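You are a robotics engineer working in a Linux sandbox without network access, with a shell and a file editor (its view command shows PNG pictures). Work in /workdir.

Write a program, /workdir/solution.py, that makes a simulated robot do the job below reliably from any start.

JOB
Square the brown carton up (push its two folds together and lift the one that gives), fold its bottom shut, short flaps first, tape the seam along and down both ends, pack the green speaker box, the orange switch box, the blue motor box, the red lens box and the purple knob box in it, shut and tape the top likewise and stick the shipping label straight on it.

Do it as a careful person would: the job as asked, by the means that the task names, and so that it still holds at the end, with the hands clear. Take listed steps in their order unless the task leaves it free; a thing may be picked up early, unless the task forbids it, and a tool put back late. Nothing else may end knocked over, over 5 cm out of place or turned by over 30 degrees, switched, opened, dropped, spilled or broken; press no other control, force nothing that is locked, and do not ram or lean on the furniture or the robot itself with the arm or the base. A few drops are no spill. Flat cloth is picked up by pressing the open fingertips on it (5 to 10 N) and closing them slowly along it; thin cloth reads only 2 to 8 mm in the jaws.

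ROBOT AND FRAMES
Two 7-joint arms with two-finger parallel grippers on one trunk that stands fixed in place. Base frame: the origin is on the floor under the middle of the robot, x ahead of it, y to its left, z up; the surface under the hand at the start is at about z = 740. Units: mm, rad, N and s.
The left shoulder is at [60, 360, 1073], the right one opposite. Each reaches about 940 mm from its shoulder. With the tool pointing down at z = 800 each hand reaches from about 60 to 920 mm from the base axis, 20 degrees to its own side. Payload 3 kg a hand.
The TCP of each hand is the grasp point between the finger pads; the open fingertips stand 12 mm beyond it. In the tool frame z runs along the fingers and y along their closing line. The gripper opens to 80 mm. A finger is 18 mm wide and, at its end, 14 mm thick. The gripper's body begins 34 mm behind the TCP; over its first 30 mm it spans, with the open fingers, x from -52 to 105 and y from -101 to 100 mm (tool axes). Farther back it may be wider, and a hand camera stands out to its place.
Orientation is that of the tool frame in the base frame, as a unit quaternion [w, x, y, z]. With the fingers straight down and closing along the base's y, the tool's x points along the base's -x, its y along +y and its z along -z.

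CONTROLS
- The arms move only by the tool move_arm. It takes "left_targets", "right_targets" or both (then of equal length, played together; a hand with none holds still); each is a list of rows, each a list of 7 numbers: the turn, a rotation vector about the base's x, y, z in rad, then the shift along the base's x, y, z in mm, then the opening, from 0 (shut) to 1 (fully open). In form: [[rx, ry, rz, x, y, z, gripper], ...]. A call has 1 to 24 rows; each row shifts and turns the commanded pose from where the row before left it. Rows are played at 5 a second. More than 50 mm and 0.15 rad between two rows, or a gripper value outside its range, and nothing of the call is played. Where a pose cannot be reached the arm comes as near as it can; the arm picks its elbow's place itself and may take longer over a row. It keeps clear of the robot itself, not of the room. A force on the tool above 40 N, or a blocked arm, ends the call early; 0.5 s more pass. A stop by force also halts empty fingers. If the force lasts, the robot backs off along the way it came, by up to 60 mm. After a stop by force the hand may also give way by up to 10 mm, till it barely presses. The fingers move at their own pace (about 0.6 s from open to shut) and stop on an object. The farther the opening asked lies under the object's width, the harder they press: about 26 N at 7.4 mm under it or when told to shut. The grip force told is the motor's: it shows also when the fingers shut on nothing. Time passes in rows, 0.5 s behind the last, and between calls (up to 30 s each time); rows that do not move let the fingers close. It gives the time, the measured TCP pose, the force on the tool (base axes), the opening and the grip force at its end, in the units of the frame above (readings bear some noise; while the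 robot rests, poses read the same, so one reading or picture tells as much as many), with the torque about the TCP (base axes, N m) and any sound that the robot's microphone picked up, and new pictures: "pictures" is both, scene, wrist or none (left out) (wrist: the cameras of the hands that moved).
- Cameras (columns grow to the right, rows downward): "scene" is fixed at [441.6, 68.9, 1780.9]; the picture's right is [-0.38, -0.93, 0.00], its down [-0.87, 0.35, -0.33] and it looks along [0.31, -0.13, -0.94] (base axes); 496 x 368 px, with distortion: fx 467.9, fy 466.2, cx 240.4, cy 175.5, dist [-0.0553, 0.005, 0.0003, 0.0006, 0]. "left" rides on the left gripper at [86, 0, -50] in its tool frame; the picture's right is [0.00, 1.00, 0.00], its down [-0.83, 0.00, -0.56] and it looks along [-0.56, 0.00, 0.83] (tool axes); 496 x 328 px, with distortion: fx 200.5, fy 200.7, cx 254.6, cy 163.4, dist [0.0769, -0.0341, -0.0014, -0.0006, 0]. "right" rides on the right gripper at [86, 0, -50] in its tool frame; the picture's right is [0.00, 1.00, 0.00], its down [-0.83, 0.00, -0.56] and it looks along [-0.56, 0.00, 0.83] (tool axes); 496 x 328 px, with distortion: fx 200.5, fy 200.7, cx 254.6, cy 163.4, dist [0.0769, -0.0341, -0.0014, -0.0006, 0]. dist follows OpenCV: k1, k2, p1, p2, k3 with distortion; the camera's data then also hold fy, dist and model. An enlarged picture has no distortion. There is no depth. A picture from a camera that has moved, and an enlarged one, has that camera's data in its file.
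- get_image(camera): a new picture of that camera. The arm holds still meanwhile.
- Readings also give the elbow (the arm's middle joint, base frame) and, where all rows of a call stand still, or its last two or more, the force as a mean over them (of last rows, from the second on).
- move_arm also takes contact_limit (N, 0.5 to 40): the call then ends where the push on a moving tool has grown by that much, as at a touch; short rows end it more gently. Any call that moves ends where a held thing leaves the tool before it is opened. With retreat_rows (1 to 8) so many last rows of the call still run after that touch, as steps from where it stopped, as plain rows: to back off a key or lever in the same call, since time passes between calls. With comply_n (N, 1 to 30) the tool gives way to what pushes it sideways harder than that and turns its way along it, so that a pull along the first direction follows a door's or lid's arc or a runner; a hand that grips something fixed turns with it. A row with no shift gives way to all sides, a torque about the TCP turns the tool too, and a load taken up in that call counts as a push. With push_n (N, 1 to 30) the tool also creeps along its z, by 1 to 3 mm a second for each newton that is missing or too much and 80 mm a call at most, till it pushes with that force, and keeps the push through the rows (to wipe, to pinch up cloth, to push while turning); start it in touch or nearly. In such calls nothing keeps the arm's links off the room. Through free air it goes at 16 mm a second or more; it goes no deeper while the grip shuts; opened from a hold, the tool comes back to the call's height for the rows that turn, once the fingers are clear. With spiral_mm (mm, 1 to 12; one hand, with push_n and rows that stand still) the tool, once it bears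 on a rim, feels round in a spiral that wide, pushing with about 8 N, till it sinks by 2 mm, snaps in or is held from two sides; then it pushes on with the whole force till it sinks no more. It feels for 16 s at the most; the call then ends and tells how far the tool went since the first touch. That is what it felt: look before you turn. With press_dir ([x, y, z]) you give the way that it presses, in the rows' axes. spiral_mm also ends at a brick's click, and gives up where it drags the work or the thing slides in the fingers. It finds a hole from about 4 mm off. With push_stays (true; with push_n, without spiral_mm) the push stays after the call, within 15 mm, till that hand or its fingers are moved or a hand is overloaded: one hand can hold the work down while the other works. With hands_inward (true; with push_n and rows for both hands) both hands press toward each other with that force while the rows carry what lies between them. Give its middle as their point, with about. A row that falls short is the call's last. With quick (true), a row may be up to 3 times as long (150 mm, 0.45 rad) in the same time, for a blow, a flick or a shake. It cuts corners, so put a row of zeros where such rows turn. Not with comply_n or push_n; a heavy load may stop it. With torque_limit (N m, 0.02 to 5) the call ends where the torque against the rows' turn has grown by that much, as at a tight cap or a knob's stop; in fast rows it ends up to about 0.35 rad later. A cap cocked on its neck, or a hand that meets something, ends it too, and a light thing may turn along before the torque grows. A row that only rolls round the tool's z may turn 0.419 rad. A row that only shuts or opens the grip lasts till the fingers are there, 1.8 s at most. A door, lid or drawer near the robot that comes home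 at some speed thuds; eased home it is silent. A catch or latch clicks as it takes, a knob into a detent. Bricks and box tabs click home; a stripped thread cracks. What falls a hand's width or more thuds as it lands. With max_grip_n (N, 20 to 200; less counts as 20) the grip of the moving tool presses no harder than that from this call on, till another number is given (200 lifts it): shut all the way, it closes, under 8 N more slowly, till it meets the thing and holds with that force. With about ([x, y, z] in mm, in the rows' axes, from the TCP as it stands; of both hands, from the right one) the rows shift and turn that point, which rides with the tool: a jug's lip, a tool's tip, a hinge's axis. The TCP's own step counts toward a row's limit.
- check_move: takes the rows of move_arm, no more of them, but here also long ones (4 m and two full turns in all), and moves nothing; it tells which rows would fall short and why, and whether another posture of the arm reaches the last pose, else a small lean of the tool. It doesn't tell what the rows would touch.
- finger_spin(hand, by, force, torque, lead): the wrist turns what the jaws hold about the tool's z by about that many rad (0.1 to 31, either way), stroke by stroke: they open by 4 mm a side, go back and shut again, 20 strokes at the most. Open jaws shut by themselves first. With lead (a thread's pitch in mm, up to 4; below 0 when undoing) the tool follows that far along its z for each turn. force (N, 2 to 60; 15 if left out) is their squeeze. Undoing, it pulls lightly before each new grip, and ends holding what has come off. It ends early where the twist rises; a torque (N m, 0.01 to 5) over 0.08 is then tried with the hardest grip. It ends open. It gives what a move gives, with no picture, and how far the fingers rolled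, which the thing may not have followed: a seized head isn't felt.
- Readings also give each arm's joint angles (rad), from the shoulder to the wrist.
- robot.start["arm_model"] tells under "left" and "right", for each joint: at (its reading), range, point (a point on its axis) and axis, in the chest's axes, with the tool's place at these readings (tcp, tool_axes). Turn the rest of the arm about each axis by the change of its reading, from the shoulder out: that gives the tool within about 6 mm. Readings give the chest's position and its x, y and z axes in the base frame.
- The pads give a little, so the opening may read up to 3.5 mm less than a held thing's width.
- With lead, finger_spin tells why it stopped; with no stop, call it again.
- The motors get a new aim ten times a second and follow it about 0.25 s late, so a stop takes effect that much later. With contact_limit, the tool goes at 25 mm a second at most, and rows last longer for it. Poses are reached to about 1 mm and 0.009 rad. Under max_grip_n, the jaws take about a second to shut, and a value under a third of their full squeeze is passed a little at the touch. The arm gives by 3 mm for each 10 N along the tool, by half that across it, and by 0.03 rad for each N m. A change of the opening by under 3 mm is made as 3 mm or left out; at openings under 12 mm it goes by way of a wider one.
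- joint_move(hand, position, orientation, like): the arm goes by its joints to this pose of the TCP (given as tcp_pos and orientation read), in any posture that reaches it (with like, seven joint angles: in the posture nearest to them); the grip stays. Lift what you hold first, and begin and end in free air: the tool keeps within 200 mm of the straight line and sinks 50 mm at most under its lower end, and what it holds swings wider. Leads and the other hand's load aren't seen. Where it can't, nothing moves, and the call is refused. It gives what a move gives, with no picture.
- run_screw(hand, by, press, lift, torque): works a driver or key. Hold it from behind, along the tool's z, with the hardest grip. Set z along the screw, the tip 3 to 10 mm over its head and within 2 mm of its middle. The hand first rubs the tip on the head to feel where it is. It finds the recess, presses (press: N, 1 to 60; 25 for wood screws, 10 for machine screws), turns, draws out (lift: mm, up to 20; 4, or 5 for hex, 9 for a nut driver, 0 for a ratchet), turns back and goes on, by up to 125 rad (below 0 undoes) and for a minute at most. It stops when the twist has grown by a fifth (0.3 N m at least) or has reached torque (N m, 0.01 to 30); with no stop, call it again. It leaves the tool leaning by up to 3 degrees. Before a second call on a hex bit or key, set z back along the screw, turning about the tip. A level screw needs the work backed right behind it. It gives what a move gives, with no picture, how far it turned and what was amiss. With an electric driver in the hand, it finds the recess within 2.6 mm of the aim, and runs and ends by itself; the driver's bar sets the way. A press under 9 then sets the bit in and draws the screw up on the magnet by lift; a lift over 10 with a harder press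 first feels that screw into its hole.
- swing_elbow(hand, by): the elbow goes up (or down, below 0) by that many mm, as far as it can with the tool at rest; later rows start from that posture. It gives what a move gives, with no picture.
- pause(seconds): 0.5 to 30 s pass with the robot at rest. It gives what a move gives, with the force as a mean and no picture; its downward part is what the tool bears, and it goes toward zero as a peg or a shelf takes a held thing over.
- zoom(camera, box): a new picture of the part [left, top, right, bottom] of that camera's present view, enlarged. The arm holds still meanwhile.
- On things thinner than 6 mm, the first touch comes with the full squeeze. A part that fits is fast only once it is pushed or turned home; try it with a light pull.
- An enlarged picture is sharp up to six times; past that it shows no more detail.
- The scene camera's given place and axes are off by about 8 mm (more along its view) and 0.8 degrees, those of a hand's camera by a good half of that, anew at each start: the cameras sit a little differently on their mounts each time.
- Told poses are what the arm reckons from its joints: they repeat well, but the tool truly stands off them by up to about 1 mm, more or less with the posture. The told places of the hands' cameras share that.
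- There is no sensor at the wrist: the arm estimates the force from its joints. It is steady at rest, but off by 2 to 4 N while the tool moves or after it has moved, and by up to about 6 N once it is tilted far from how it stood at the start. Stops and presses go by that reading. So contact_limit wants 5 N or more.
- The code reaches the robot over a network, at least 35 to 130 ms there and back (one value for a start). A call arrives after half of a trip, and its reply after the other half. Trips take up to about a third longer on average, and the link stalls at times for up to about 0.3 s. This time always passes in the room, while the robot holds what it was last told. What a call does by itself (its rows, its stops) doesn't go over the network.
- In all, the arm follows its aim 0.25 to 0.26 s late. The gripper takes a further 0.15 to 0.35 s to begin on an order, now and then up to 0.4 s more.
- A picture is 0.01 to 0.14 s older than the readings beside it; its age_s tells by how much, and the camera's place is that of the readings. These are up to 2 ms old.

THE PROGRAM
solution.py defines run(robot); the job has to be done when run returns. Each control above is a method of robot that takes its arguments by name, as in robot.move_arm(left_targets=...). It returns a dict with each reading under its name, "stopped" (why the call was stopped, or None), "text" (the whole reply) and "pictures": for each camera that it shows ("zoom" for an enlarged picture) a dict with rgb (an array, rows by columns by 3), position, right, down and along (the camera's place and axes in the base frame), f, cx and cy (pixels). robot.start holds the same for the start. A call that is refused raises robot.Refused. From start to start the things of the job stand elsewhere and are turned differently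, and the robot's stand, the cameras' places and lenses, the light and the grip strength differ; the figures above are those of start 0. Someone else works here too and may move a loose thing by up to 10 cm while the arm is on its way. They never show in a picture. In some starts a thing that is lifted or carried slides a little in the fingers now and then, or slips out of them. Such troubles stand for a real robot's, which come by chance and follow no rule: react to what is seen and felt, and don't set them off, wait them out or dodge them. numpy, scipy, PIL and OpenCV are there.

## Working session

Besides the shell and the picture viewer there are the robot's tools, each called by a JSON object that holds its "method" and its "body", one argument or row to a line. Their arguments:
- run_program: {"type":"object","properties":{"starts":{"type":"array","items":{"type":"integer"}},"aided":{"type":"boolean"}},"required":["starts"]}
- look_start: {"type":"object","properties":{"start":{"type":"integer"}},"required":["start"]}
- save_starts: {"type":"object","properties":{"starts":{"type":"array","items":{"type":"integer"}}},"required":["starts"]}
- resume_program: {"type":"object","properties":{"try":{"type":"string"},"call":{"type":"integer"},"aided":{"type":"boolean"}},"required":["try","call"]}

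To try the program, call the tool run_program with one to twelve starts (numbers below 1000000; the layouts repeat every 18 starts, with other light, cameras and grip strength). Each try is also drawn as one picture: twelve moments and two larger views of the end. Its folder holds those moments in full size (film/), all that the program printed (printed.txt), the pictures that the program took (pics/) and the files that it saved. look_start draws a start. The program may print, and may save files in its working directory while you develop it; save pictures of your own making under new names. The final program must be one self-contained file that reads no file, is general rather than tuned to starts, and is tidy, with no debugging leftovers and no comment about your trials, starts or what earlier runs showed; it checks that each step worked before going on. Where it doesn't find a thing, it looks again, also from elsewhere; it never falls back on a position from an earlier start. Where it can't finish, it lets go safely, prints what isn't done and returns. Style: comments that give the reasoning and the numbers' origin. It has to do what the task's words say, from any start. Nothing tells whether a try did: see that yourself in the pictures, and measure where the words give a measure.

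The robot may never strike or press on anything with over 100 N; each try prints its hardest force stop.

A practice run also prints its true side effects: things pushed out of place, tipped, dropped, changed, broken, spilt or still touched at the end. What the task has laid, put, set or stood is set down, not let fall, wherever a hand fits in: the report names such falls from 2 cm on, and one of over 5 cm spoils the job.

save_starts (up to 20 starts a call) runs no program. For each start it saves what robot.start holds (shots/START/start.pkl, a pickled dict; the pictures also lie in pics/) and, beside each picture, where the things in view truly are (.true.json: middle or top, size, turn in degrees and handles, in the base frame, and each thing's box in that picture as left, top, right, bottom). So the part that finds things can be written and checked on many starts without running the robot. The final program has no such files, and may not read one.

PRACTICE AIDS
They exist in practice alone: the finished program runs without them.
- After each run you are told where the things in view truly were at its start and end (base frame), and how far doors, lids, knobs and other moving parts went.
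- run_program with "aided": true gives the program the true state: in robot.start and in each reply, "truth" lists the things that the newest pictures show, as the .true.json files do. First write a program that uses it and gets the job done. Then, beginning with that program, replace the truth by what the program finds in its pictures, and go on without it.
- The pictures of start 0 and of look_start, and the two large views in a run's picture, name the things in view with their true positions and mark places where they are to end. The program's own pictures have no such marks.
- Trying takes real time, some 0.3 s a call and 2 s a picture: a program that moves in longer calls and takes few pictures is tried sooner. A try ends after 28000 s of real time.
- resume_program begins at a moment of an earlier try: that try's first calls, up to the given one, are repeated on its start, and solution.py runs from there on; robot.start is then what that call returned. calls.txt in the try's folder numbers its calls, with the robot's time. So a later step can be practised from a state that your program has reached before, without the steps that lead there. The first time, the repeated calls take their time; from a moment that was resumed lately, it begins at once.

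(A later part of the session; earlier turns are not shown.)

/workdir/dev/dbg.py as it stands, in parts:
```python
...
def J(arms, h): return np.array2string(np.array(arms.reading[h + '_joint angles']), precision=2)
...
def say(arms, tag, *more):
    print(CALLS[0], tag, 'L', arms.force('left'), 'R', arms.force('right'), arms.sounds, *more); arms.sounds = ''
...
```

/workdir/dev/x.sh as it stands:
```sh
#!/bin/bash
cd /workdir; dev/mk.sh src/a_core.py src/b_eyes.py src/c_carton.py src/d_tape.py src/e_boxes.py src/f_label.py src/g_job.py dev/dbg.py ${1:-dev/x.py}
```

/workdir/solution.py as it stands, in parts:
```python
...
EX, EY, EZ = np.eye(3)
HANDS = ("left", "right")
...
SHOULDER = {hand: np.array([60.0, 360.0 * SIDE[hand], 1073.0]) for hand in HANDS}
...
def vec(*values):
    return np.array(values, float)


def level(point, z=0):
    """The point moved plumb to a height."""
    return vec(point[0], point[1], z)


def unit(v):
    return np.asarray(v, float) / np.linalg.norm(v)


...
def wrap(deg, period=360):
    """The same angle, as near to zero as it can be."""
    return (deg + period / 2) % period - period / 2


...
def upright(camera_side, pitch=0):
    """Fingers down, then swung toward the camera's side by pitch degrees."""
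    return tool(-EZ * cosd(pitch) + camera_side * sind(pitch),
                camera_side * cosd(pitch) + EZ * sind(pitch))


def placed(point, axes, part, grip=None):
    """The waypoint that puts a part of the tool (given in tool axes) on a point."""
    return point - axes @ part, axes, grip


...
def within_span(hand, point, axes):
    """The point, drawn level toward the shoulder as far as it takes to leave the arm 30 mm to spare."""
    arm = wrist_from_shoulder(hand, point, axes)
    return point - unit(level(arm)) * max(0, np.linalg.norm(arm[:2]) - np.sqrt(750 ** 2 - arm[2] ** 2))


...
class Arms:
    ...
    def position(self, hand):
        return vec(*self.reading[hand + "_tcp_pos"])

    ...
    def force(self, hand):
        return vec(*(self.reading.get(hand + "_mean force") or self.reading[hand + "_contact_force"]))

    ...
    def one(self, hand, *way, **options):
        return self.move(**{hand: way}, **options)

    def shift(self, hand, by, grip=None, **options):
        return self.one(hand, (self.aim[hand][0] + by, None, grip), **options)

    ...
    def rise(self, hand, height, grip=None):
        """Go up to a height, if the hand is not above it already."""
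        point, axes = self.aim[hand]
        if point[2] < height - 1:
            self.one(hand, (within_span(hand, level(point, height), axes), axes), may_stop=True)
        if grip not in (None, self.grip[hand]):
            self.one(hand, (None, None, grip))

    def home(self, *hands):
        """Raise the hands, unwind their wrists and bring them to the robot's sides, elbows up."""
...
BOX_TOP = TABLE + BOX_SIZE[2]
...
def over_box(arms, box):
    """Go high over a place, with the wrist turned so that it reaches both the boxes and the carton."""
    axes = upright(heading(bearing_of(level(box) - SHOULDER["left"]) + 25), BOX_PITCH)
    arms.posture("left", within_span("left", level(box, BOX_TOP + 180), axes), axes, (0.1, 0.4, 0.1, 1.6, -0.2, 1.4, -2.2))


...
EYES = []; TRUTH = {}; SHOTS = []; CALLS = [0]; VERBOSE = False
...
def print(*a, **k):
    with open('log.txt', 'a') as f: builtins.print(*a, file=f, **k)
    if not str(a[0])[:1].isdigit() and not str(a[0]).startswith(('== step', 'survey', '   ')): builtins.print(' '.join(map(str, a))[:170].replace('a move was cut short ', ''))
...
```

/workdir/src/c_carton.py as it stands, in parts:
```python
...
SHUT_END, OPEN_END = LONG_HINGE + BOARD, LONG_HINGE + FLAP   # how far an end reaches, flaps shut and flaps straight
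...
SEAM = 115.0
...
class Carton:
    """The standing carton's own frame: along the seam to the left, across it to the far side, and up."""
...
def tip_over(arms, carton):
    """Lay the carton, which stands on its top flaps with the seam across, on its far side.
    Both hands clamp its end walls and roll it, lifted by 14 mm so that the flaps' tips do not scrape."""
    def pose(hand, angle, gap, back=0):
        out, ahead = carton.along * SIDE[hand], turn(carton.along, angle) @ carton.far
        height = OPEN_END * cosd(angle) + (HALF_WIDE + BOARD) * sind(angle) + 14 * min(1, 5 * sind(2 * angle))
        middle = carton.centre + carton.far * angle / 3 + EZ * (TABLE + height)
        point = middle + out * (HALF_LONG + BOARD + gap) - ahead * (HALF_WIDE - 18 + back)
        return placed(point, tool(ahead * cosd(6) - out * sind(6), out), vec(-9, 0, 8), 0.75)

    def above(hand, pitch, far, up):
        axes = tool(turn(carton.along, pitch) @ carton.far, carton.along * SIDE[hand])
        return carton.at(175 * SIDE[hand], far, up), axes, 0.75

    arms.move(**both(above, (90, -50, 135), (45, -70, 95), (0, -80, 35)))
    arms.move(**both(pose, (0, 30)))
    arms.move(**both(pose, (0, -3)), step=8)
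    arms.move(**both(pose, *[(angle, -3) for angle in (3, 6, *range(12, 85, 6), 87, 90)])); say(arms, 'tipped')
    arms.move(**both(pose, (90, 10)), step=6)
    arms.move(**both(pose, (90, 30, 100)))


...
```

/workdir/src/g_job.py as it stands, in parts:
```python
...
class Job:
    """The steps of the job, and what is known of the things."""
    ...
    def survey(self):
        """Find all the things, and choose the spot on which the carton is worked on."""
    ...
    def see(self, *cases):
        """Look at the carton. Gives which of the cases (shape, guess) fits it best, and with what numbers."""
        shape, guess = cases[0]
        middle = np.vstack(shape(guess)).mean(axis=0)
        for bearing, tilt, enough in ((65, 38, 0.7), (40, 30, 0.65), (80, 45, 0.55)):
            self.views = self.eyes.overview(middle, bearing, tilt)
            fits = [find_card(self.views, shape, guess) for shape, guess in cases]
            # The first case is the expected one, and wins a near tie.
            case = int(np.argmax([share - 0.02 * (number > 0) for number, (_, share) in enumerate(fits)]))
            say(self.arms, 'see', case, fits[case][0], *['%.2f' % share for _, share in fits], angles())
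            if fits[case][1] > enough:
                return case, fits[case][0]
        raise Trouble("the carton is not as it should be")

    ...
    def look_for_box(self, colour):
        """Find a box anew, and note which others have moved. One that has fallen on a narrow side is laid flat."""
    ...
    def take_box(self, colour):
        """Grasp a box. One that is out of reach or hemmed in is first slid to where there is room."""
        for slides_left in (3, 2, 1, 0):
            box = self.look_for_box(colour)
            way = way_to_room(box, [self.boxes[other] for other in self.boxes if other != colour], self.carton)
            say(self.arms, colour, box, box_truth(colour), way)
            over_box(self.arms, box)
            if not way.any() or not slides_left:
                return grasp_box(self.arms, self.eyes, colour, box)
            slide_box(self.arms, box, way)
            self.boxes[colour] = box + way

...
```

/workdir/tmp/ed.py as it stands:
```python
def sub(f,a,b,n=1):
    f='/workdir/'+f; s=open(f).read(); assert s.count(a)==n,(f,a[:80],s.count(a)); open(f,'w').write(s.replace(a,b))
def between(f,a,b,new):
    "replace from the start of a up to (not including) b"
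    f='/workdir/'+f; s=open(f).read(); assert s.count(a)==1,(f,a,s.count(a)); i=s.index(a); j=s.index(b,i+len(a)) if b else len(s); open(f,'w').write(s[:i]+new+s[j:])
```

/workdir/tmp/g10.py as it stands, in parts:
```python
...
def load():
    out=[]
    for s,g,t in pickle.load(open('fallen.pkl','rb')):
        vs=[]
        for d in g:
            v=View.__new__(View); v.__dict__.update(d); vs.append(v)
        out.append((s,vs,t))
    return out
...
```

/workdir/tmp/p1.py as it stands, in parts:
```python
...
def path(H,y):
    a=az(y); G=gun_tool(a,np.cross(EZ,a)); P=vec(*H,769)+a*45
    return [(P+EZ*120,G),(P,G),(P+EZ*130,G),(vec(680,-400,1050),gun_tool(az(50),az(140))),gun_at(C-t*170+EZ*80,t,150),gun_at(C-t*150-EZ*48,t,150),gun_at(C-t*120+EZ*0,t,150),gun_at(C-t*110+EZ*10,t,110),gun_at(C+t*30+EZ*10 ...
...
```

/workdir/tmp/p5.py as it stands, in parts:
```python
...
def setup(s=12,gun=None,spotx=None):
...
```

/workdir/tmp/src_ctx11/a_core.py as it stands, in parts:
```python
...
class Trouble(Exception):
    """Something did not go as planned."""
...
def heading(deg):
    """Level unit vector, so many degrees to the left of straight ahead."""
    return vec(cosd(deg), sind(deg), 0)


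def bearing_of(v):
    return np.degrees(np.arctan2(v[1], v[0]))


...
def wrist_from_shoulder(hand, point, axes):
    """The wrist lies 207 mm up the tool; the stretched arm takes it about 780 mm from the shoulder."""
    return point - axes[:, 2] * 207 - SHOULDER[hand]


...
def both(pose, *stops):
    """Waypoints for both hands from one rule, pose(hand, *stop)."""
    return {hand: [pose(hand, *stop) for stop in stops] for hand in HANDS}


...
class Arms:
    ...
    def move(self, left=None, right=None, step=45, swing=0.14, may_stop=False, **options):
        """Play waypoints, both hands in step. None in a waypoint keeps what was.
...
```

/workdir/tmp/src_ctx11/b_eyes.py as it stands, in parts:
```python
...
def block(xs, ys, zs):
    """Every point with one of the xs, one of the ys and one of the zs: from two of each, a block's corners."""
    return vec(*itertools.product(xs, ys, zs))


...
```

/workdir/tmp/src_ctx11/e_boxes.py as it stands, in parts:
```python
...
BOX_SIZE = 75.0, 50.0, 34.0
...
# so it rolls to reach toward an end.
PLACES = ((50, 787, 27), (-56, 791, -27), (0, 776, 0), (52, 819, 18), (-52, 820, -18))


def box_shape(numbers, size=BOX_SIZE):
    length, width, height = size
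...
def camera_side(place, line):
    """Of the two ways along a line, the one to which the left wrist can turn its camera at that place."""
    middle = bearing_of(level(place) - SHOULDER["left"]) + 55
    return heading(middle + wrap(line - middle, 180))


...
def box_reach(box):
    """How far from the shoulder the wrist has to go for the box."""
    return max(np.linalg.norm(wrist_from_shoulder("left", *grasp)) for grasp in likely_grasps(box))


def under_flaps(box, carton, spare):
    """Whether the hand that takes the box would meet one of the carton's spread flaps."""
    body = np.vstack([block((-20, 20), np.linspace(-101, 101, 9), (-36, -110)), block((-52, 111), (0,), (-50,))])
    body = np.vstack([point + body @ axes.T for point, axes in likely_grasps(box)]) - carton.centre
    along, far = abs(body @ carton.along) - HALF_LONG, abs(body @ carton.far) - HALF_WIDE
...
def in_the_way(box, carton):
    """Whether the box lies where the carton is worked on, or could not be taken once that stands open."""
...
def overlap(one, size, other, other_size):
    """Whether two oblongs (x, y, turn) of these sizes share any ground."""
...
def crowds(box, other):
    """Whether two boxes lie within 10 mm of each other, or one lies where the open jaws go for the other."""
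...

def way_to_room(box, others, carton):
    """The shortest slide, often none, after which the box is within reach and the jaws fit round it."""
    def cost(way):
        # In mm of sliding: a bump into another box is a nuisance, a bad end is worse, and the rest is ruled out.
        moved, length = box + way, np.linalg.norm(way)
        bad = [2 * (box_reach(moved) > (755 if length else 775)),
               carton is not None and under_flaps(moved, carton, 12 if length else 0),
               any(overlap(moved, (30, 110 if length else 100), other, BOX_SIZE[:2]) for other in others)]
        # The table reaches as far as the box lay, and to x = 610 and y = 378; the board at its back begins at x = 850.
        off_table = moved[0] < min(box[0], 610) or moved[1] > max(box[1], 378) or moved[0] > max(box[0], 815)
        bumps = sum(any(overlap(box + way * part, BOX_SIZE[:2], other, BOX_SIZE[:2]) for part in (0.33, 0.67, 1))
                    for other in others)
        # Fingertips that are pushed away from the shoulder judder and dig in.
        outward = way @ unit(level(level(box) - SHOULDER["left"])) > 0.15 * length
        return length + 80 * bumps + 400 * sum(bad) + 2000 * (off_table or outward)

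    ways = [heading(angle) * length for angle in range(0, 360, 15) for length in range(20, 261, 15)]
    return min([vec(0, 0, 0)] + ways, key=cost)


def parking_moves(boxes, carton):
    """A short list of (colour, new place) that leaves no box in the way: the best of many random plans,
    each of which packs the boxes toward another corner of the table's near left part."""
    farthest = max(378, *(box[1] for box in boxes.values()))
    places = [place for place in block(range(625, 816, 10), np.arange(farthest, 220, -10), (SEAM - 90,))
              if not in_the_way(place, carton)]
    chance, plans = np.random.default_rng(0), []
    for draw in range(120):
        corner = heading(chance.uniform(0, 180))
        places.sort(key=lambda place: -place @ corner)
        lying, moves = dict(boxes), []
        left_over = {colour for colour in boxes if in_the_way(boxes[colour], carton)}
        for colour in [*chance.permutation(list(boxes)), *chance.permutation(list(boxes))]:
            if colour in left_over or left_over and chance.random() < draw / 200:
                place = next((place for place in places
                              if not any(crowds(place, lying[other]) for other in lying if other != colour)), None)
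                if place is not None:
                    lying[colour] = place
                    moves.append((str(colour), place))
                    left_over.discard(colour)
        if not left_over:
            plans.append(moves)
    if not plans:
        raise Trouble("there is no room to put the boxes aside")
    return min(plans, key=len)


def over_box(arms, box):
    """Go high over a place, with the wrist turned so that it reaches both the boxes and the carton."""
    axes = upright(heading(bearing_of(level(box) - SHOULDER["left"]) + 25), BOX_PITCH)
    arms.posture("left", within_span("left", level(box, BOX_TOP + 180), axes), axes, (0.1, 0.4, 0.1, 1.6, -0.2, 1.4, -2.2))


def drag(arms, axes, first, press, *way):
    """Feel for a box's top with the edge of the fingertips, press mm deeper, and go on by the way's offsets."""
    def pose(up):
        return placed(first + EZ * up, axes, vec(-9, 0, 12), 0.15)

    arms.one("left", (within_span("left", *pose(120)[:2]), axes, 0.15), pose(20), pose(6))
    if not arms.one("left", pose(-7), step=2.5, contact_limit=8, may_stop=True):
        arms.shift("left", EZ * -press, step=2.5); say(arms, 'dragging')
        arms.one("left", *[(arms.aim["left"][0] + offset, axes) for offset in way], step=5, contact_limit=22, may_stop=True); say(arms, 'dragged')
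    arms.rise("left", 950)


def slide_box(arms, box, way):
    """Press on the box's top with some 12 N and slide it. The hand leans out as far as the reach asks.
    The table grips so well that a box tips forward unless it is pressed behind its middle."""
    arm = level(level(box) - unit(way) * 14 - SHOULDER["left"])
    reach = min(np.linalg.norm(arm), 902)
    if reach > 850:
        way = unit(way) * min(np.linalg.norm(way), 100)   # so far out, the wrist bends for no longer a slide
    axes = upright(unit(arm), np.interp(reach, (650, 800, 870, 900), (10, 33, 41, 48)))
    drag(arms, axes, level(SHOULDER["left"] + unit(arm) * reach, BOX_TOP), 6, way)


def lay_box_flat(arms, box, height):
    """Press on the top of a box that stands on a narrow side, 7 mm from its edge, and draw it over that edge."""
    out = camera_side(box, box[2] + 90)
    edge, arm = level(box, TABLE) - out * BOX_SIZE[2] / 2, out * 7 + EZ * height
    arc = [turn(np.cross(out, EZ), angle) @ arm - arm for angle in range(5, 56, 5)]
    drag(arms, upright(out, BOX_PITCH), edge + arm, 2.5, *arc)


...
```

```bash
cd /workdir && python3 - <<'EOF'
import sys; sys.path.insert(0,'tmp')
from ed import *
sub('src/g_job.py','((65, 38, 0.7), (40, 30, 0.65), (80, 45, 0.55))','((65, 38, 0.7), (50, 42, 0.65), (80, 45, 0.55))')
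EOF
cat dev/x.sh; cat > dev/x.py <<'EOF'


def drag2(arms, axes, first, press, push, way):
    def pose(up):
        return placed(first + EZ * up, axes, vec(-9, 0, 12), 0.15)
    arms.one("left", (within_span("left", *pose(120)[:2]), axes, 0.15), pose(20), pose(6))
    free = arms.force('left')
    if not arms.one("left", pose(-7), step=2.5, contact_limit=8, may_stop=True):
        z0 = arms.position('left')[2]; out = []
        arms.shift("left", EZ * -press, step=2.5); out.append(arms.force('left') - free)
        for k in range(3):
            opt = dict(push_n=push, press_dir=[0, 0, -1]) if push else dict(contact_limit=22)
            ok = arms.shift("left", way / 3, step=5, may_stop=True, **opt); out.append(np.r_[arms.force('left') - free, arms.position('left')[2] - z0])
            if not ok: break
        print('1 free', free, *out)
    arms.rise("left", 950)

def run(robot):
    job = Job(robot); EYES.append(job.eyes); job.survey(); arms = job.arms; arms.home(*HANDS)
    def go(way, press, push):
        box = job.look_for_box('green').copy(); way = vec(*way, 0)
        over_box(arms, box)
        arm = level(level(box) - unit(way) * 14 - SHOULDER["left"]); reach = np.linalg.norm(arm)
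        axes = upright(unit(arm), np.interp(reach, (650, 800, 870, 900), (10, 33, 41, 48)))
        drag2(arms, axes, level(SHOULDER["left"] + unit(arm) * reach, BOX_TOP), press, push, way)
        new = job.look_for_box('green')
        print('2 press', press, 'push', push, 'box', box, 'way', way[:2], 'got', (new - box)[:2], wrap(new[2] - box[2], 180))
    go((-50, 0), 3, 8); go((-60, 0), 3, 12)
    for press, push in ((6, 0), (3.5, 0), (3, 8), (3, 12), (2, 5)):
        go((0, 50), press, push); go((0, -50), press, push)
    print('end')
EOF
dev/x.sh; tail -3 solution.py
```

```text
#!/bin/bash
cd /workdir; dev/mk.sh src/a_core.py src/b_eyes.py src/c_carton.py src/d_tape.py src/e_boxes.py src/f_label.py src/g_job.py dev/dbg.py ${1:-dev/x.py}
    for press, push in ((6, 0), (3.5, 0), (3, 8), (3, 12), (2, 5)):
        go((0, 50), press, push); go((0, -50), press, push)
    print('end')
```

{"method": "run_program", "body": {
  "starts": [3006],
  "aided": true
}}

```text
start 3006: the program ran to its end; ended at 286 s after 181 calls; force stops 6, the hardest at 40 N; side effects: none; picture: runs/077_start3006/film.png
truly, at the start (base frame, mm): brown carton middle [664.0, -163.0, 742.0], turned -75.0 degrees; green speaker box middle [774.0, 307.0, 757.0], turned 7.0 degrees; brown carton inside top [621.0, -174.0, 818.0], turned -75.0 degrees; orange switch box middle [644.0, 31.0, 757.0], turned 52.0 degrees; blue motor box middle [907.0, 166.0, 757.0], turned -106.0 degrees; red lens box middle [731.0, 175.0, 757.0], turned 62.0 degrees; purple knob box middle [832.0, 66.0, 757.0], turned 175.0 degrees; shipping label middle [943.0, -450.0, 815.0], turned -88.0 degrees; brown carton back bottom flap middle [617.0, -330.0, 751.0], turned to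 0.0 degrees (shut 90.0, open 0.0); brown carton front bottom flap middle [578.0, -185.0, 742.0], turned to 0.0 degrees (shut 90.0, open 0.0); brown carton left bottom flap middle [573.0, -150.0, 748.0], turned to 0.0 degrees (shut 90.0, open 0.0); brown carton back wall middle [702.0, -307.0, 751.0], turned to 178.0 degrees (shut 90.0, open 0.0); brown carton left wall middle [655.0, -129.0, 748.0], turned to 2.0 degrees (shut 90.0, open 0.0); brown carton back top flap middle [788.0, -285.0, 751.0], turned to 0.0 degrees (shut 90.0, open 0.0); brown carton left top flap middle [737.0, -107.0, 748.0], turned to 0.0 degrees (shut 90.0, open 0.0); brown carton front top flap middle [750.0, -140.0, 742.0], turned to 0.0 degrees (shut 90.0, open 0.0)
truly, at the end (base frame, mm): brown carton middle [664.0, -163.0, 742.0], turned -75.0 degrees; green speaker box middle [688.0, 309.0, 757.0], turned 8.0 degrees; brown carton inside top [621.0, -174.0, 818.0], turned -75.0 degrees; orange switch box middle [644.0, 31.0, 757.0], turned 52.0 degrees; blue motor box middle [907.0, 166.0, 757.0], turned -106.0 degrees; red lens box middle [731.0, 175.0, 757.0], turned 62.0 degrees; purple knob box middle [832.0, 66.0, 757.0], turned 175.0 degrees; shipping label middle [943.0, -450.0, 815.0], turned -88.0 degrees; brown carton back wall middle [702.0, -307.0, 751.0], turned to 178.0 degrees (shut 90.0, open 0.0); brown carton back bottom flap middle [617.0, -330.0, 751.0], turned to 0.0 degrees (shut 90.0, open 0.0); brown carton back top flap middle [788.0, -285.0, 751.0], turned to 0.0 degrees (shut 90.0, open 0.0); brown carton front bottom flap middle [578.0, -185.0, 742.0], turned to 0.0 degrees (shut 90.0, open 0.0); brown carton left wall middle [655.0, -129.0, 748.0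], turned to 2.0 degrees (shut 90.0, open 0.0); brown carton left bottom flap middle [573.0, -150.0, 748.0], turned to 0.0 degrees (shut 90.0, open 0.0); brown carton front top flap middle [750.0, -140.0, 742.0], turned to 0.0 degrees (shut 90.0, open 0.0); brown carton left top flap middle [737.0, -107.0, 748.0], turned to 0.0 degrees (shut 90.0, open 0.0)
truly, parts that move: brown carton back bottom flap turns from 90 (shut) to 0 (open) degrees: 0 at the start, 0 to 0 on the way, 0 at the end; brown carton front bottom flap turns from 90 (shut) to 0 (open) degrees: 0 at the start, 0 to 0 on the way, 0 at the end; brown carton left bottom flap turns from 90 (shut) to 0 (open) degrees: 0 at the start, 0 to 0 on the way, 0 at the end; brown carton back wall turns from 90 (shut) to 0 (open) degrees: 178 at the start, 178 to 178 on the way, 178 at the end; brown carton left wall turns from 90 (shut) to 0 (open) degrees: 2 at the start, 2 to 2 on the way, 2 at the end; brown carton back top flap turns from 90 (shut) to 0 (open) degrees: 0 at the start, 0 to 0 on the way, 0 at the end; brown carton left top flap turns from 90 (shut) to 0 (open) degrees: 0 at the start, 0 to 0 on the way, 0 at the end; brown carton front top flap turns from 90 (shut) to 0 (open) degrees: 0 at the start, 0 to 0 on the way, 0 at the end
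end
```

```bash
cd /workdir && d=$(ls -d runs/077*); grep -h "^1 free\|^2 press\|passed its" $d/log.txt | cut -c1-200
```

```text
1 free [ 0.5 -2.8  0.4] [-2.3  0.4  5.6] [ 3.5  0.6  6.5 -0.1] [ 3.1  0.1  8.6 -0.1] [ 5.2  0.4  7.2 -0.1]
2 press 3 push 8 box [774.5 307.8   7.3] way [-50.   0.] got [-41.4   0.2] -0.07562799343347137
1 free [-0.1 -1.8 -0.3] [-2.1  0.3  6.2] [ 8.5 -0.8 13.1 -0.1] [ 3.5 -0.7 11.5 -0.2] [ 3.6 -2.1 11.4 -0.2]
2 press 3 push 12 box [733.  307.6   7.1] way [-60.   0.] got [-55.8  -1.2] 0.0625855905227155
   ! 57 stopped in row 4 (left hand): the force on the tool passed its limit at 40 N (the readings are from after the  []
1 free [ 0.  -1.7  0.6] [-4.4  1.  11.7] [ 0.3  1.7 11.3  0.2] [-0.3  0.3 -0.3  0. ]
2 press 6 push 0 box [676.9 306.    7.6] way [ 0. 50.] got [ 1.6 25.1] -0.5148906154567499
1 free [ 0.8 -2.1  1.7] [-5.4  1.9 11.5] [-0.9  0.2 11.2  0.1] [-1.3  7.1  9.4  0. ] [-1.3  5.2 11.4  0.2]
2 press 6 push 0 box [678.7 331.2   7.6] way [  0. -50.] got [  0.7 -44.7] -1.3220891253667446
1 free [-1.  -1.6  0.8] [-1.8  1.2  7.7] [ 1.1 -4.1  7.  -0.2] [ 2.9 -2.7  6.1  0.1] [-0.8 -2.1  8.1 -0.1]
2 press 3.5 push 0 box [679.6 286.9   6.7] way [ 0. 50.] got [ 1.1 42.2] 0.6357404909506243
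   ! 99 stopped in row 3 (left hand): the force on the tool passed its limit at 40 N (the readings are from after the  []
1 free [ 0.9 -1.7  0.7] [-2.   0.7  6.7] [-3.1  0.9  8.   0.1] [-0.9 -0.3  8.   0. ] [-0.8  1.2  1.9  0.1]
2 press 3.5 push 0 box [680.5 329.2   7.3] way [  0. -50.] got [  1.  -30.5] -0.7869246492147397
   ! 112 stopped in row 2 (left hand): the force on the tool passed its limit at 40 N (the readings are from after the  []
1 free [ 0.8 -1.7  0.7] [-2.6  1.6  5.7] [-1.8 -4.   8.5  0. ] [-1.5  1.  -0.9  0.1]
2 press 3 push 8 box [681.4 298.9   6.7] way [ 0. 50.] got [ 1.4 10.9] -0.10042455570533093
   ! 124 stopped in row 4 (left hand): the force on the tool passed its limit at 40 N (the readings are from after the  []
1 free [ 0.3 -0.5 -0.3] [-3.2 -0.8  7.6] [-0.1 -0.7  3.  -0.1]
2 press 3 push 8 box [682.3 309.7   6.9] way [  0. -50.] got [-0.2 -2.7] 0.07653167221447177
   ! 136 stopped in row 4 (left hand): the force on the tool passed its limit at 40 N (the readings are from after the  []
1 free [-0.1 -1.9  0.8] [0.3 0.2 4.3] [ 0.   0.3  0.3 -0.1]
2 press 3 push 12 box [682.3 307.    7.7] way [ 0. 50.] got [-0.   1.8] -0.262065929661091
   ! 148 stopped in row 4 (left hand): the force on the tool passed its limit at 40 N (the readings are from after the  []
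1 free [-0.5 -1.7  1.4] [-1.5  1.7  3.7] [ 0.7  1.  -0.3 -0.1]
2 press 3 push 12 box [682.6 308.9   7.7] way [  0. -50.] got [  1.  -10.1] -0.44429525656492785
1 free [-0.9 -0.6 -0.7] [-0.4 -1.1  5.4] [ 1.8 -3.3  4.6 -0.1] [-0.8 -4.   4.7  0. ] [ 1.7 -4.1  5.1  0. ]
2 press 2 push 5 box [683.6 299.1   7.6] way [ 0. 50.] got [ 2.6 25.4] -1.2290849490990325
1 free [ 1.5 -1.4  0.8] [-2.7  1.5  4. ] [-2.3  3.9  5.1 -0.2] [-2.9  1.6  4.6  0. ] [-2.   3.7  4.  -0.2]
2 press 2 push 5 box [686.1 324.7   7.3] way [  0. -50.] got [  1.7 -15.3] 0.42241270068971914
```

```bash
cd /workdir && cat > dev/x.py <<'EOF'


def drag2(arms, axes, edge, first, press, way):
    def pose(up):
        return placed(first + EZ * up, axes, vec(edge, 0, 12), 0.15)
    arms.one("left", (within_span("left", *pose(120)[:2]), axes, 0.15), pose(20), pose(6))
    free = arms.force('left')
    if not arms.one("left", pose(-7), step=2.5, contact_limit=8, may_stop=True):
        z0 = arms.position('left')[2]; out = []
        arms.shift("left", EZ * -press, step=2.5); out.append(arms.force('left') - free)
        for k in range(2):
            ok = arms.shift("left", way / 2, step=5, may_stop=True, contact_limit=22); out.append(np.r_[arms.force('left') - free])
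            if not ok: break
        print('1 free', free, *out, J(arms, 'left'))
    arms.rise("left", 950)

def run(robot):
    job = Job(robot); EYES.append(job.eyes); job.survey(); arms = job.arms; arms.home(*HANDS)
    def go(way, press, lean):
        box = job.look_for_box('green').copy(); way = vec(*way, 0)
        over_box(arms, box)
        out = camera_side(box, bearing_of(way)); sign = -np.sign(out @ way)
        drag2(arms, upright(out, lean * sign), -9 * sign, level(box, BOX_TOP) - unit(way) * 14, press, way)
        new = job.look_for_box('green')
        print('2 press', press, 'lean', lean * sign, 'box', box, 'way', way[:2], 'got', (new - box)[:2], wrap(new[2] - box[2], 180))
    go((-100, 0), 6, 25)
    for press, lean in ((6, 10), (5, 18)):
        go((0, 70), press, lean); go((0, -70), press, lean); go((60, 0), press, lean); go((-50, 50), press, lean); go((40, -40), press, lean); go((-50, -10), press, lean)
    print('end')
EOF
dev/x.sh
```

```text
(no output)
```

{"method": "run_program", "body": {
  "starts": [3006],
  "aided": true
}}

```text
start 3006: the program ran to its end; ended at 313 s after 190 calls; force stops 0; side effects: none; picture: runs/078_start3006/film.png
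truly, at the start (base frame, mm): brown carton middle [664.0, -163.0, 742.0], turned -75.0 degrees; green speaker box middle [774.0, 307.0, 757.0], turned 7.0 degrees; brown carton inside top [621.0, -174.0, 818.0], turned -75.0 degrees; orange switch box middle [644.0, 31.0, 757.0], turned 52.0 degrees; blue motor box middle [907.0, 166.0, 757.0], turned -106.0 degrees; red lens box middle [731.0, 175.0, 757.0], turned 62.0 degrees; purple knob box middle [832.0, 66.0, 757.0], turned 175.0 degrees; shipping label middle [943.0, -450.0, 815.0], turned -88.0 degrees; brown carton back bottom flap middle [617.0, -330.0, 751.0], turned to 0.0 degrees (shut 90.0, open 0.0); brown carton front bottom flap middle [578.0, -185.0, 742.0], turned to 0.0 degrees (shut 90.0, open 0.0); brown carton left bottom flap middle [573.0, -150.0, 748.0], turned to 0.0 degrees (shut 90.0, open 0.0); brown carton back wall middle [702.0, -307.0, 751.0], turned to 178.0 degrees (shut 90.0, open 0.0); brown carton left wall middle [655.0, -129.0, 748.0], turned to 2.0 degrees (shut 90.0, open 0.0); brown carton back top flap middle [788.0, -285.0, 751.0], turned to 0.0 degrees (shut 90.0, open 0.0); brown carton left top flap middle [737.0, -107.0, 748.0], turned to 0.0 degrees (shut 90.0, open 0.0); brown carton front top flap middle [750.0, -140.0, 742.0], turned to 0.0 degrees (shut 90.0, open 0.0)
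truly, at the end (base frame, mm): brown carton middle [664.0, -163.0, 742.0], turned -75.0 degrees; green speaker box middle [701.0, 311.0, 757.0], turned -3.0 degrees; brown carton inside top [621.0, -174.0, 818.0], turned -75.0 degrees; orange switch box middle [644.0, 31.0, 757.0], turned 52.0 degrees; blue motor box middle [907.0, 166.0, 757.0], turned -106.0 degrees; red lens box middle [731.0, 175.0, 757.0], turned 62.0 degrees; purple knob box middle [832.0, 66.0, 757.0], turned 175.0 degrees; shipping label middle [943.0, -450.0, 815.0], turned -88.0 degrees; brown carton back wall middle [702.0, -307.0, 751.0], turned to 178.0 degrees (shut 90.0, open 0.0); brown carton back bottom flap middle [617.0, -330.0, 751.0], turned to 0.0 degrees (shut 90.0, open 0.0); brown carton back top flap middle [788.0, -285.0, 751.0], turned to 0.0 degrees (shut 90.0, open 0.0); brown carton front bottom flap middle [578.0, -185.0, 742.0], turned to 0.0 degrees (shut 90.0, open 0.0); brown carton left wall middle [655.0, -129.0, 748.0], turned to 2.0 degrees (shut 90.0, open 0.0); brown carton left bottom flap middle [573.0, -150.0, 748.0], turned to 0.0 degrees (shut 90.0, open 0.0); brown carton front top flap middle [750.0, -140.0, 742.0], turned to 0.0 degrees (shut 90.0, open 0.0); brown carton left top flap middle [737.0, -107.0, 748.0], turned to 0.0 degrees (shut 90.0, open 0.0)
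truly, parts that move: brown carton back bottom flap turns from 90 (shut) to 0 (open) degrees: 0 at the start, 0 to 0 on the way, 0 at the end; brown carton front bottom flap turns from 90 (shut) to 0 (open) degrees: 0 at the start, 0 to 0 on the way, 0 at the end; brown carton left bottom flap turns from 90 (shut) to 0 (open) degrees: 0 at the start, 0 to 0 on the way, 0 at the end; brown carton back wall turns from 90 (shut) to 0 (open) degrees: 178 at the start, 178 to 178 on the way, 178 at the end; brown carton left wall turns from 90 (shut) to 0 (open) degrees: 2 at the start, 2 to 2 on the way, 2 at the end; brown carton back top flap turns from 90 (shut) to 0 (open) degrees: 0 at the start, 0 to 0 on the way, 0 at the end; brown carton left top flap turns from 90 (shut) to 0 (open) degrees: 0 at the start, 0 to 0 on the way, 0 at the end; brown carton front top flap turns from 90 (shut) to 0 (open) degrees: 0 at the start, 0 to 0 on the way, 0 at the end
end
```

```bash
cd /workdir && d=$(ls -d runs/078*); grep -h "^1 free\|^2 press\|passed its\|reach" $d/log.txt | cut -c1-200
```

```text
1 free [ 1.4 -3.   0.8] [-4.9  0.2  9.8] [ 2.5 -0.2  9.2] [ 1.7  0.8 10.9] [-0.23  0.69  0.19  1.99 -1.24  0.08 -2.02]
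2 press 6 lean 25.0 box [773.1 308.    6.9] way [-100.    0.] got [-96.7   0.5] 0.3004760999690461
1 free [-1.1  0.1 -0.2] [-4.4 -0.1 13.5] [  1.3 -10.4  10.4] [ 1.5 -4.1 10.8] [-0.45  0.71  0.44  1.93 -0.2   0.58 -1.52]
2 press 6 lean -10.0 box [676.1 307.9   7.6] way [ 0. 70.] got [ 1.9 64.7] 0.14366239760812505
1 free [ 0.   1.1 -0.2] [-3.7  0.1 11.6] [-0.7  7.  11. ] [-0.2 -0.1 10.6] [-0.17  0.68  0.27  1.89 -0.56  0.68 -1.08]
2 press 6 lean 10.0 box [677.5 373.    8.5] way [  0. -70.] got [  1.8 -62.7] -1.1357205756777944
1 free [-1.6  0.3 -0.3] [-4.9  1.5 14.3] [-1.2  2.5 12.9] [2.3 0.2 2.4] [-0.4   0.9   0.57  1.59 -0.52  0.99 -2.78]
2 press 6 lean -10.0 box [679.  310.8   7.4] way [60.  0.] got [57.3  0. ] 0.6336321705403947
1 free [ 1.2 -1.9  1. ] [-6.3  1.3 12.5] [ 4.7 -3.   9.1] [ 5.6 -3.1  8.2] [-0.39  0.73  0.4   1.91 -0.3   0.44 -0.62]
2 press 6 lean -10.0 box [736.2 310.9   7.6] way [-50.  50.] got [-40.9  45.1] -10.780945945219287
1 free [-0.1  0.3  1.3] [-6.4  0.9 11. ] [-6.3  3.3 10.7] [-6.6  6.1 11.7] [-0.13  0.81  0.23  1.6  -0.37  0.9  -0.49]
2 press 6 lean 10.0 box [695.8 356.   -2.3] way [ 40. -40.] got [ 38.1 -37.2] -1.1867934215023581
1 free [ 1.1 -0.3 -0.7] [-5.3 -0.2 10.6] [ 1.9 -1.8 10.4] [ 3.8 -1.6  9.4] [-0.43  0.77  0.5   1.89 -0.83  0.5  -2.31]
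2 press 6 lean 10.0 box [733.9 318.7  -3.1] way [-50. -10.] got [-45.5 -10.3] -0.3739926421596209
1 free [ 0.7 -1.5  1. ] [-5.7  0.7 12. ] [-0.6  0.   8. ] [-0.4 -0.4  8.5] [-0.54  0.77  0.51  1.87 -0.07  0.62 -1.67]
2 press 5 lean -18.0 box [688.5 308.4  -3. ] way [ 0. 70.] got [-0.1 67.8] -0.10451379863698662
1 free [ 0.3 -0.2  0.5] [-2.3  1.1  9.6] [1.  1.6 8.6] [-1.2  7.   8.8] [-0.1   0.71  0.21  1.81 -0.68  0.78 -0.97]
2 press 5 lean 18.0 box [689.3 376.4  -1.8] way [  0. -70.] got [ -0.3 -63.8] -1.1883271595716565
1 free [-1.   3.  -0.8] [-5.2 -0.8 13.1] [-0.8 -1.8 11.7] [-4.7 -0.2 13.4] [-0.32  1.03  0.55  1.3  -0.47  1.26 -2.85]
2 press 5 lean -18.0 box [690.  312.9  -3.4] way [60.  0.] got [59.  -0.7] -0.3025500458071093
1 free [ 0.8 -0.6 -0.4] [-3.  -1.2  8.7] [ 5.5 -2.5  8.1] [ 1.3 -1.7  8.4] [-0.56  0.8   0.55  1.93 -0.38  0.33 -0.64]
2 press 5 lean -18.0 box [748.5 312.2  -3.1] way [-50.  50.] got [-44.4  46.9] 0.08248653225493285
1 free [-1.6  1.2  0.2] [-1.4  1.   8.3] [-0.2  3.1  8.6] [-5.6  5.7  9.6] [-0.08  0.9   0.21  1.42 -0.41  1.12 -0.47]
2 press 5 lean 18.0 box [703.8 358.8  -2.9] way [ 40. -40.] got [ 39.  -37.4] -0.03418518146787619
1 free [ 1.1 -1.6 -0.5] [-4.2  1.1 10.4] [1.3 0.1 8.7] [6.9 1.1 9.1] [-0.46  0.79  0.5   1.9  -1.12  0.4  -2.06]
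2 press 5 lean 18.0 box [743.2 321.2  -3.8] way [-50. -10.] got [-42.6  -9. ] 1.2086365735273574
```

```bash
cd /workdir && python3 - <<'EOF'
import sys; sys.path.insert(0,'tmp')
from ed import *
between('src/e_boxes.py','def way_to_room(box, others, carton):','def parking_moves(',
'''def sliding_hand(box, way):
    """Where the fingertips press on a box to slide it, and the hand's axes. The table grips so well that the box
    tips unless it is pressed behind its middle. The fingertips trail: pushed ahead or sideways, they dig in."""
    arm = level(level(box) - unit(way) * 14 - SHOULDER["left"])
    reach = min(np.linalg.norm(arm), 902)
    point = level(SHOULDER["left"] + unit(arm) * reach, BOX_TOP)
    if unit(arm) @ unit(way) < -0.7:   # toward the shoulder, the hand leans out as far as the reach asks
        return point, upright(unit(arm), np.interp(reach, (650, 800, 870, 900), (10, 33, 41, 48)))
    side = camera_side(box, bearing_of(way))
    return point, upright(side, -10 * np.sign(side @ way))


def way_to_room(box, others, carton):
    """The cost and the way of the best slide, often none, after which the box is within reach and the jaws fit round it.
    The cost is in mm of sliding: a bump into another box is a nuisance, a bad end is worse, and the rest is ruled out."""
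    def cost(way):
        moved, length = box + way, np.linalg.norm(way)
        bad = [2 * (box_reach(moved) > (755 if length else 775)),
               carton is not None and under_flaps(moved, carton, 12 if length else 0),
               any(overlap(moved, (30, 110 if length else 100), other, BOX_SIZE[:2]) for other in others)]
        if not length:
            return 400 * sum(bad)
        # The table reaches as far as the box lay, and to x = 610 and y = 378; the board at its back begins at x = 850.
        off_table = moved[0] < min(box[0], 610) or moved[1] > max(box[1], 378) or moved[0] > max(box[0], 815)
        point, axes = sliding_hand(box, way)
        too_far = any(np.linalg.norm(wrist_from_shoulder("left", end + EZ * 12, axes)) > 778 for end in (point, point + way))
        bumps = sum(any(overlap(box + way * part, (85, 60), other, BOX_SIZE[:2]) for part in (0.33, 0.67, 1))
                    for other in others)
        return length + 120 * bumps + 400 * sum(bad) + 2000 * (off_table or too_far)

    best = cost(np.zeros(3)), np.zeros(3)
    for length, angle in itertools.product(range(20, 261, 15), range(0, 360, 15)):
        if length < best[0]:
            best = min(best, (cost(heading(angle) * length), heading(angle) * length), key=lambda pair: pair[0])
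    return best


''')
between('src/e_boxes.py','def slide_box(arms, box, way):','def lay_box_flat(',
'''def slide_box(arms, box, way):
    """Press on the box's top with some 12 N and slide it."""
    point, axes = sliding_hand(box, way)
    if np.linalg.norm(level(point - SHOULDER["left"])) > 850:
        way = unit(way) * min(np.linalg.norm(way), 100)   # so far out, the wrist bends for no longer a slide
    drag(arms, axes, point, 6, way)


''')
sub('src/e_boxes.py','''    """Feel for a box's top with the edge of the fingertips, press mm deeper, and go on by the way's offsets."""
    def pose(up):
        return placed(first + EZ * up, axes, vec(-9, 0, 12), 0.15)''','''    """Feel for a box's top with the lower edge of the fingertips, press mm deeper, and go on by the way's offsets."""
    def pose(up):
        return placed(first + EZ * up, axes, vec(-9 * np.sign(axes[2, 0]), 0, 12), 0.15)''')
sub('src/g_job.py','for other in self.boxes if other != colour], self.carton)\n','for other in self.boxes if other != colour], self.carton)[1]\n')
EOF
cat > tmp/q3.py <<'EOF'
import sys; sys.path.insert(0,'/workdir/tmp')
from p5 import *
g,m,job=setup(12); globals().update({k:g[k] for k in ('vec','heading','sliding_hand','wrist_from_shoulder','EZ','over_box','slide_box','SHOULDER')})
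print(ARM['left'].rng.T)
arms=job.arms; arms.home('left','right')
mv=m.move_arm
def move_arm(**k):
    r=mv(**k)
    if k.get('contact_limit')==8: r['stopped']='x'
    return r
m.move_arm=move_arm
for P in ((560,320),(600,150),(640,410),(700,300),(700,120),(780,350),(790,150),(850,250),(900,170),(940,300)):
    out=[]
    for a in range(0,360,30):
        box=vec(*P,0); way=heading(a)*70; point,axes=sliding_hand(box,way)
        d=max(np.linalg.norm(wrist_from_shoulder("left", end + EZ * 12, axes)) for end in (point, point + way))
        if d>778: out.append('%d:far%d'%(a,d) if 130<a<220 else ''); continue
        over_box(arms,box); m.log=[]; slide_box(arms,box,way)
        mar=min(st['left']['mar'] for _,st,_ in m.log); err=-min(st['left']['err'] for _,st,_ in m.log); sig=min(st['left']['sig'] for _,st,_ in m.log)
        out.append('%d:%.2f%s%s'%(a,mar,'/e%d'%err if err>2 else '','/s%.2f'%sig if sig<.05 else ''))
    print(P,*out)
EOF
python3 tmp/q3.py
```

```text
[[-2.86 -1.73 -2.86  0.1  -2.86 -0.58 -3.65]
 [ 2.86  1.73  2.86  3.04  2.86  3.12  2.08]]
(560, 320) 0:0.48 30:0.49 60:0.48 90:0.48 120:0.47 150:0.37 180:0.37 210:0.40 240:0.48 270:0.48 300:0.47 330:0.14
(600, 150) 0:0.75 30:0.75 60:0.74 90:0.74 120:0.47 150:0.52 180:0.61 210:0.76 240:0.74 270:0.73 300:0.73 330:0.48
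(640, 410) 0:0.47 30:0.75 60:0.75 90:0.74 120:0.74 150:0.45 180:0.51 210:0.58 240:0.75 270:0.74 300:0.74 330:0.04
(700, 300) 0:0.66 30:0.83 60:0.91 90:0.97 120:0.96 150:0.55 180:0.62 210:0.65 240:0.97 270:0.96 300:0.88 330:0.24
(700, 120) 0:0.63 30:0.73 60:0.84 90:0.89 120:0.63 150:0.69 180:0.73 210:0.89 240:0.90 270:0.81 300:0.70 
(780, 350)   60:0.63 90:0.78 120:0.80 150:0.64 180:0.61 210:0.64 240:0.80 270:0.77 300:0.62 
(790, 150)    90:0.65 120:0.61 150:0.55 180:0.55 210:0.61 240:0.65   
(850, 250)      150:0.49 180:0.48 210:0.52    
(900, 170)      150:0.36 180:0.36 210:0.38    
(940, 300)      150:0.19/s0.03 180:0.17/s0.02 210:0.20/s0.03    
```

```bash
cd /workdir && python3 - <<'EOF'
import sys; sys.path.insert(0,'tmp')
from ed import *
sub('src/e_boxes.py','''        # The table reaches as far as the box lay, and to x = 610 and y = 378; the board at its back begins at x = 850.
        off_table = moved[0] < min(box[0], 610) or moved[1] > max(box[1], 378) or moved[0] > max(box[0], 815)
''','''        astray = np.any(moved[:2] < np.minimum(box[:2], PARKING[0])) or np.any(moved[:2] > np.maximum(box[:2], PARKING[1]))
''')
sub('src/e_boxes.py','2000 * (off_table or too_far)','2000 * (astray or too_far)')
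sub('src/e_boxes.py','''(-52, 820, -18))
''','''(-52, 820, -18))
# The least and the most x and y for a box's middle: on the table, beside the carton and short of the board at x = 850.
PARKING = (610, 220), (815, 378)
''')
between('src/e_boxes.py','def parking_moves(','def over_box(','''def parking_moves(boxes, carton):
    """A list of (colour, new place) that leaves no box in the way: the cheapest of many random plans,
    each of which packs the boxes toward another corner of the table's near left part."""
    (least_x, least_y), (most_x, most_y) = PARKING
    most_y = max(most_y, *(box[1] for box in boxes.values()))   # the table reaches as far as a box lies
    places = [place for place in block(range(most_x, least_x + 10, -10), np.arange(most_y, least_y, -10), (SEAM - 90,))
              if not in_the_way(place, carton)]
    chance, best = np.random.default_rng(0), (np.inf, None)
    for draw in range(300):
        corner = heading(chance.uniform(0, 180))
        places.sort(key=lambda place: -place @ corner)
        lying, moves, cost = dict(boxes), [], 0
        left_over = {colour for colour in boxes if in_the_way(boxes[colour], carton)}
        for colour in [*chance.permutation(list(boxes)), *chance.permutation(list(boxes))]:
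            if cost < best[0] and (colour in left_over or left_over and chance.random() < draw / 500):
                others = [lying[other] for other in lying if other != colour]
                place = next((place for place in places if not any(crowds(place, other) for other in others)), None)
                if place is not None:
                    cost += 60 + way_to_room(lying[colour], others, None)[0]   # a move counts as 60 mm of sliding
                    lying[colour] = place
                    moves.append((str(colour), place))
                    left_over.discard(colour)
        if not left_over and cost < best[0]:
            best = cost, moves
    if not best[1]:
        raise Trouble("there is no room to put the boxes aside")
    return best[1]


''')
EOF
cat > tmp/q4.py <<'EOF'
import sys,glob,re,pickle; sys.path.insert(0,'/workdir/tmp')
from vw import *
seen={}
for d in sorted(glob.glob('/workdir/runs/07[46]_*')):
    s=int(d.split('start')[1]); st=pickle.load(open(d+'/states.pkl','rb'))[1]; seen[s%18]=st
old={}
for f in ('a_core','b_eyes','c_carton','e_boxes'): exec(open('/workdir/tmp/src_ctx11/%s.py'%f).read(),old)
def show(plan,boxes):
    L=dict(boxes); out=[]
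    for c,p in plan:
        k,w=way_to_room(L[c],[L[o] for o in L if o!=c],None); L[c]=p
        out.append(c[0]+('(%d,%d+%d)'%(*w[:2],k-np.linalg.norm(w)) if k else ''))
    return ' '.join(out)
for k in sorted(seen):
    st=seen[k]; car=Carton(st['spot'],SEAM,SHUT_END); t=time.time(); p=parking_moves(st['boxes'],car); t=time.time()-t
    print(k,'%.0fs'%t,show(p,st['boxes']),' | old:',show(old['parking_moves'](st['boxes'],car),st['boxes']))
EOF
python3 tmp/q4.py
```

```text
0 11s r g b(-120,32+0) p o  | old: g b(-109,109+0) o r p
1 22s r g b(-77,20+0) p  | old: p b(-164,43+120) r g
2 14s r g p(-56,32+0)  | old: p(-212,122+239) r g
3 6s p(-69,39+0) o g b  | old: p(-69,39+0) o g b
4 4s o b r p g  | old: o b g r p
5 21s r g p(-95,0+0) b  | old: b p(-91,24+520) r g
6 20s b p(-140,0+0) r o  | old: b p(-140,0+0) r o
7 6s b p(-14,-14+0) g  | old: b p(-14,-14+0) g
8 2s p r g  | old: g r p
9 12s r b p(-67,67+0) g  | old: g r p(-77,77+120) b
10 2s b p r g o  | old: b p r g o
11 9s r p(-43,24+0) b g  | old: r p(-43,24+0) b g
12 15s b(-95,0+0) r  | old: b(-95,0+0) r
13 18s o b r g(-67,67+0) p(-48,12+0)  | old: r p(-35,35+120) g(-95,0+120) b o
14 3s r(19,5+0) p g b  | old: r(19,5+0) b p g
15 2s p b o g  | old: p b o g
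16 12s r b g o p(-106,28+0)  | old: o b r p(-155,0+120) g
17 2s g r p o b  | old: b(20,0+0) p r g o
```

```bash
cd /workdir && python3 - <<'EOF'
import sys; sys.path.insert(0,'tmp')
from ed import *
sub('src/c_carton.py','''    arms.move(**both(pose, *[(angle, -3) for angle in (3, 6, *range(12, 85, 6), 87, 90)])); say(arms, 'tipped')
''','''    arms.move(**both(pose, *[(angle, -3) for angle in (3, 6, *range(12, 85, 6))]))
    arms.move(**both(pose, (87, -3), (90, -3)), step=4, contact_limit=12, may_stop=True); say(arms, 'tipped', arms.position('left'))
''')
EOF
grep -A28 "== step 11" runs/071_start1028/log.txt | cut -c1-220; grep -c "left the tool" runs/07[146]*/log.txt | grep -v ":0"
```

```text
== step 11 from call 789 t 1355.6
793 search L [-0.7 -0.4 -1.4] R [-0.1  1.1 -0.9]  label (array([ 910.3, -352.3,   10.2]), 0.9899385070800781)
793 label L [-0.7 -0.4 -1.4] R [-0.1  1.1 -0.9]  [ 910.3 -352.3   10.2] [ 908. -352.  815.  -80.    0.]
800 label pinched L [-1.3 -1.8 -0.6] R [ 0.8  2.7 -2.7]  19.8 [ 910. -351.  835.  -80.    8.]
803 label lifted L [-0.1 -0.1 -0.7] R [ 0.4  2.  -2.2]  19.8 [ 851. -362. 1015.  -80.    9.]
805 glance L [ 0.3 -1.   0.4] R [ 0.1  1.7 -2.7]  [660.3  -8.1 113.8  90.   78.9  89.2  86.6] 0.96 Bbf=90 Btf=89 fbf=90 ftf=89 lbf=89 ltf=89 lw=88 rbf=89 rtf=89 | [659.  -6. 792.] [728.  28.] yaw -66.0
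809 label over L [0.  0.2 0.4] R [-0.3  2.8  2.9]  [615.   5. 942.  25.   7.]
811 label down L [-0.5  0.2  0.8] R [0.2 1.6 2.8]  [626. -18. 870.  25.   6.]
814 label pressed L [-1.1 -1.8  8.5] R [-1.4  6.1 -1.9]  [626. -21. 859.  25.  42.] 0.0
817 label pressed L [-4.4  0.1  8. ] R [ 0.7  3.5 -1.2]  [627. -22. 859.  25.  46.] 0.0
819 label let go L [-4.3 -0.2  7.7] R [ 0.2  3.6 -1.5]  [627. -22. 859.  25.  46.]
821 label left L [ 2.  -4.6  9.2] R [-4.3  7.   2.1]  [637. -47. 859.  25.  33.]
   ! 822 stopped in row 4 (right hand): the held thing left the tool; the commanded pose is now the measured one []
      left [619.8  -3.1 860.3] F [-0.7 -0.5  1.6] T [-0.2 -0.2  0.1] q 0.25 0.59 0.38 1.94 1.62 0.23 -2.18
      right [ 706.  -190.4  959.9] F [-0.9  3.   0.7] T [-0.3 -0.2  0.1] q -0.74 1.08 1.2 1.53 -0.3 1.23 -3.21
Starting this step again: a move was cut short (stopped in row 4 (right hand): the held thing left the tool; the commanded pose is now the measured one)
837 see L [-2.1  0.2 -0.8] R [ 0.2 -0.6 -1.6]  0 [660.8  -6.3 114.4  90.   76.7  81.2  80.7] 0.86 Bbf=90 Btf=89 fbf=90 ftf=89 lbf=89 ltf=89 lw=88 rbf=89 rtf=89 | [659.   -6.5 792. ] [728.  27.] yaw -66.0
837 end L [-2.1  0.2 -0.8] R [ 0.2 -0.6 -1.6]  None 0.0 [ 686. -156.  787.   25.  125.]
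840 label pressed L [-1.9  0.   4.9] R [ 1.1  0.9 -1. ]  [ 686. -156.  787.   25.  125.] 31.6
843 label pressed L [-1.9  0.5  5.9] R [-0.4  1.4 -0.8]  [ 686. -156.  787.   26.  125.] 31.6
846 label pressed L [-2.9  2.5  5.1] R [ 0.5  2.7 -1.2]  [ 686. -156.  787.   26.  125.] 31.6
849 label pressed L [-2.5  0.1  4.3] R [-0.2  1.4 -0.9]  [ 686. -156.  787.   26.  125.] 31.6
852 label pressed L [-1.9  1.8  5.6] R [-0.7 -0.9 -1.3]  [ 685. -156.  787.   26.  125.] 31.6
860 see L [ 0.6  1.5 -0.8] R [ 1.7 -0.9 -2.3]  0 [661.   -6.4 114.3  90.   79.4  82.2  80.8] 0.88 Bbf=90 Btf=89 fbf=90 ftf=88 lbf=89 ltf=89 lw=88 rbf=89 rtf=89 | [659.   -6.5 792. ] [728.  27.] yaw -66.0
860 end L [ 0.6  1.5 -0.8] R [ 1.7 -0.9 -2.3]  None 0.0 [ 685. -156.  787.   26.  125.]
TROUBLE 860 Trouble('the label is not seen to lie flat and straight') [('put_label', 1807), ('must', 1449)]
runs/071_start1005/log.txt:9
runs/071_start1028/log.txt:3
runs/071_start1032/log.txt:8
runs/074_start2017/log.txt:10
runs/074_start2033/log.txt:2
runs/076_start3007/log.txt:2
runs/076_start3009/log.txt:2
runs/076_start3011/log.txt:6
runs/076_start3015/log.txt:4
```

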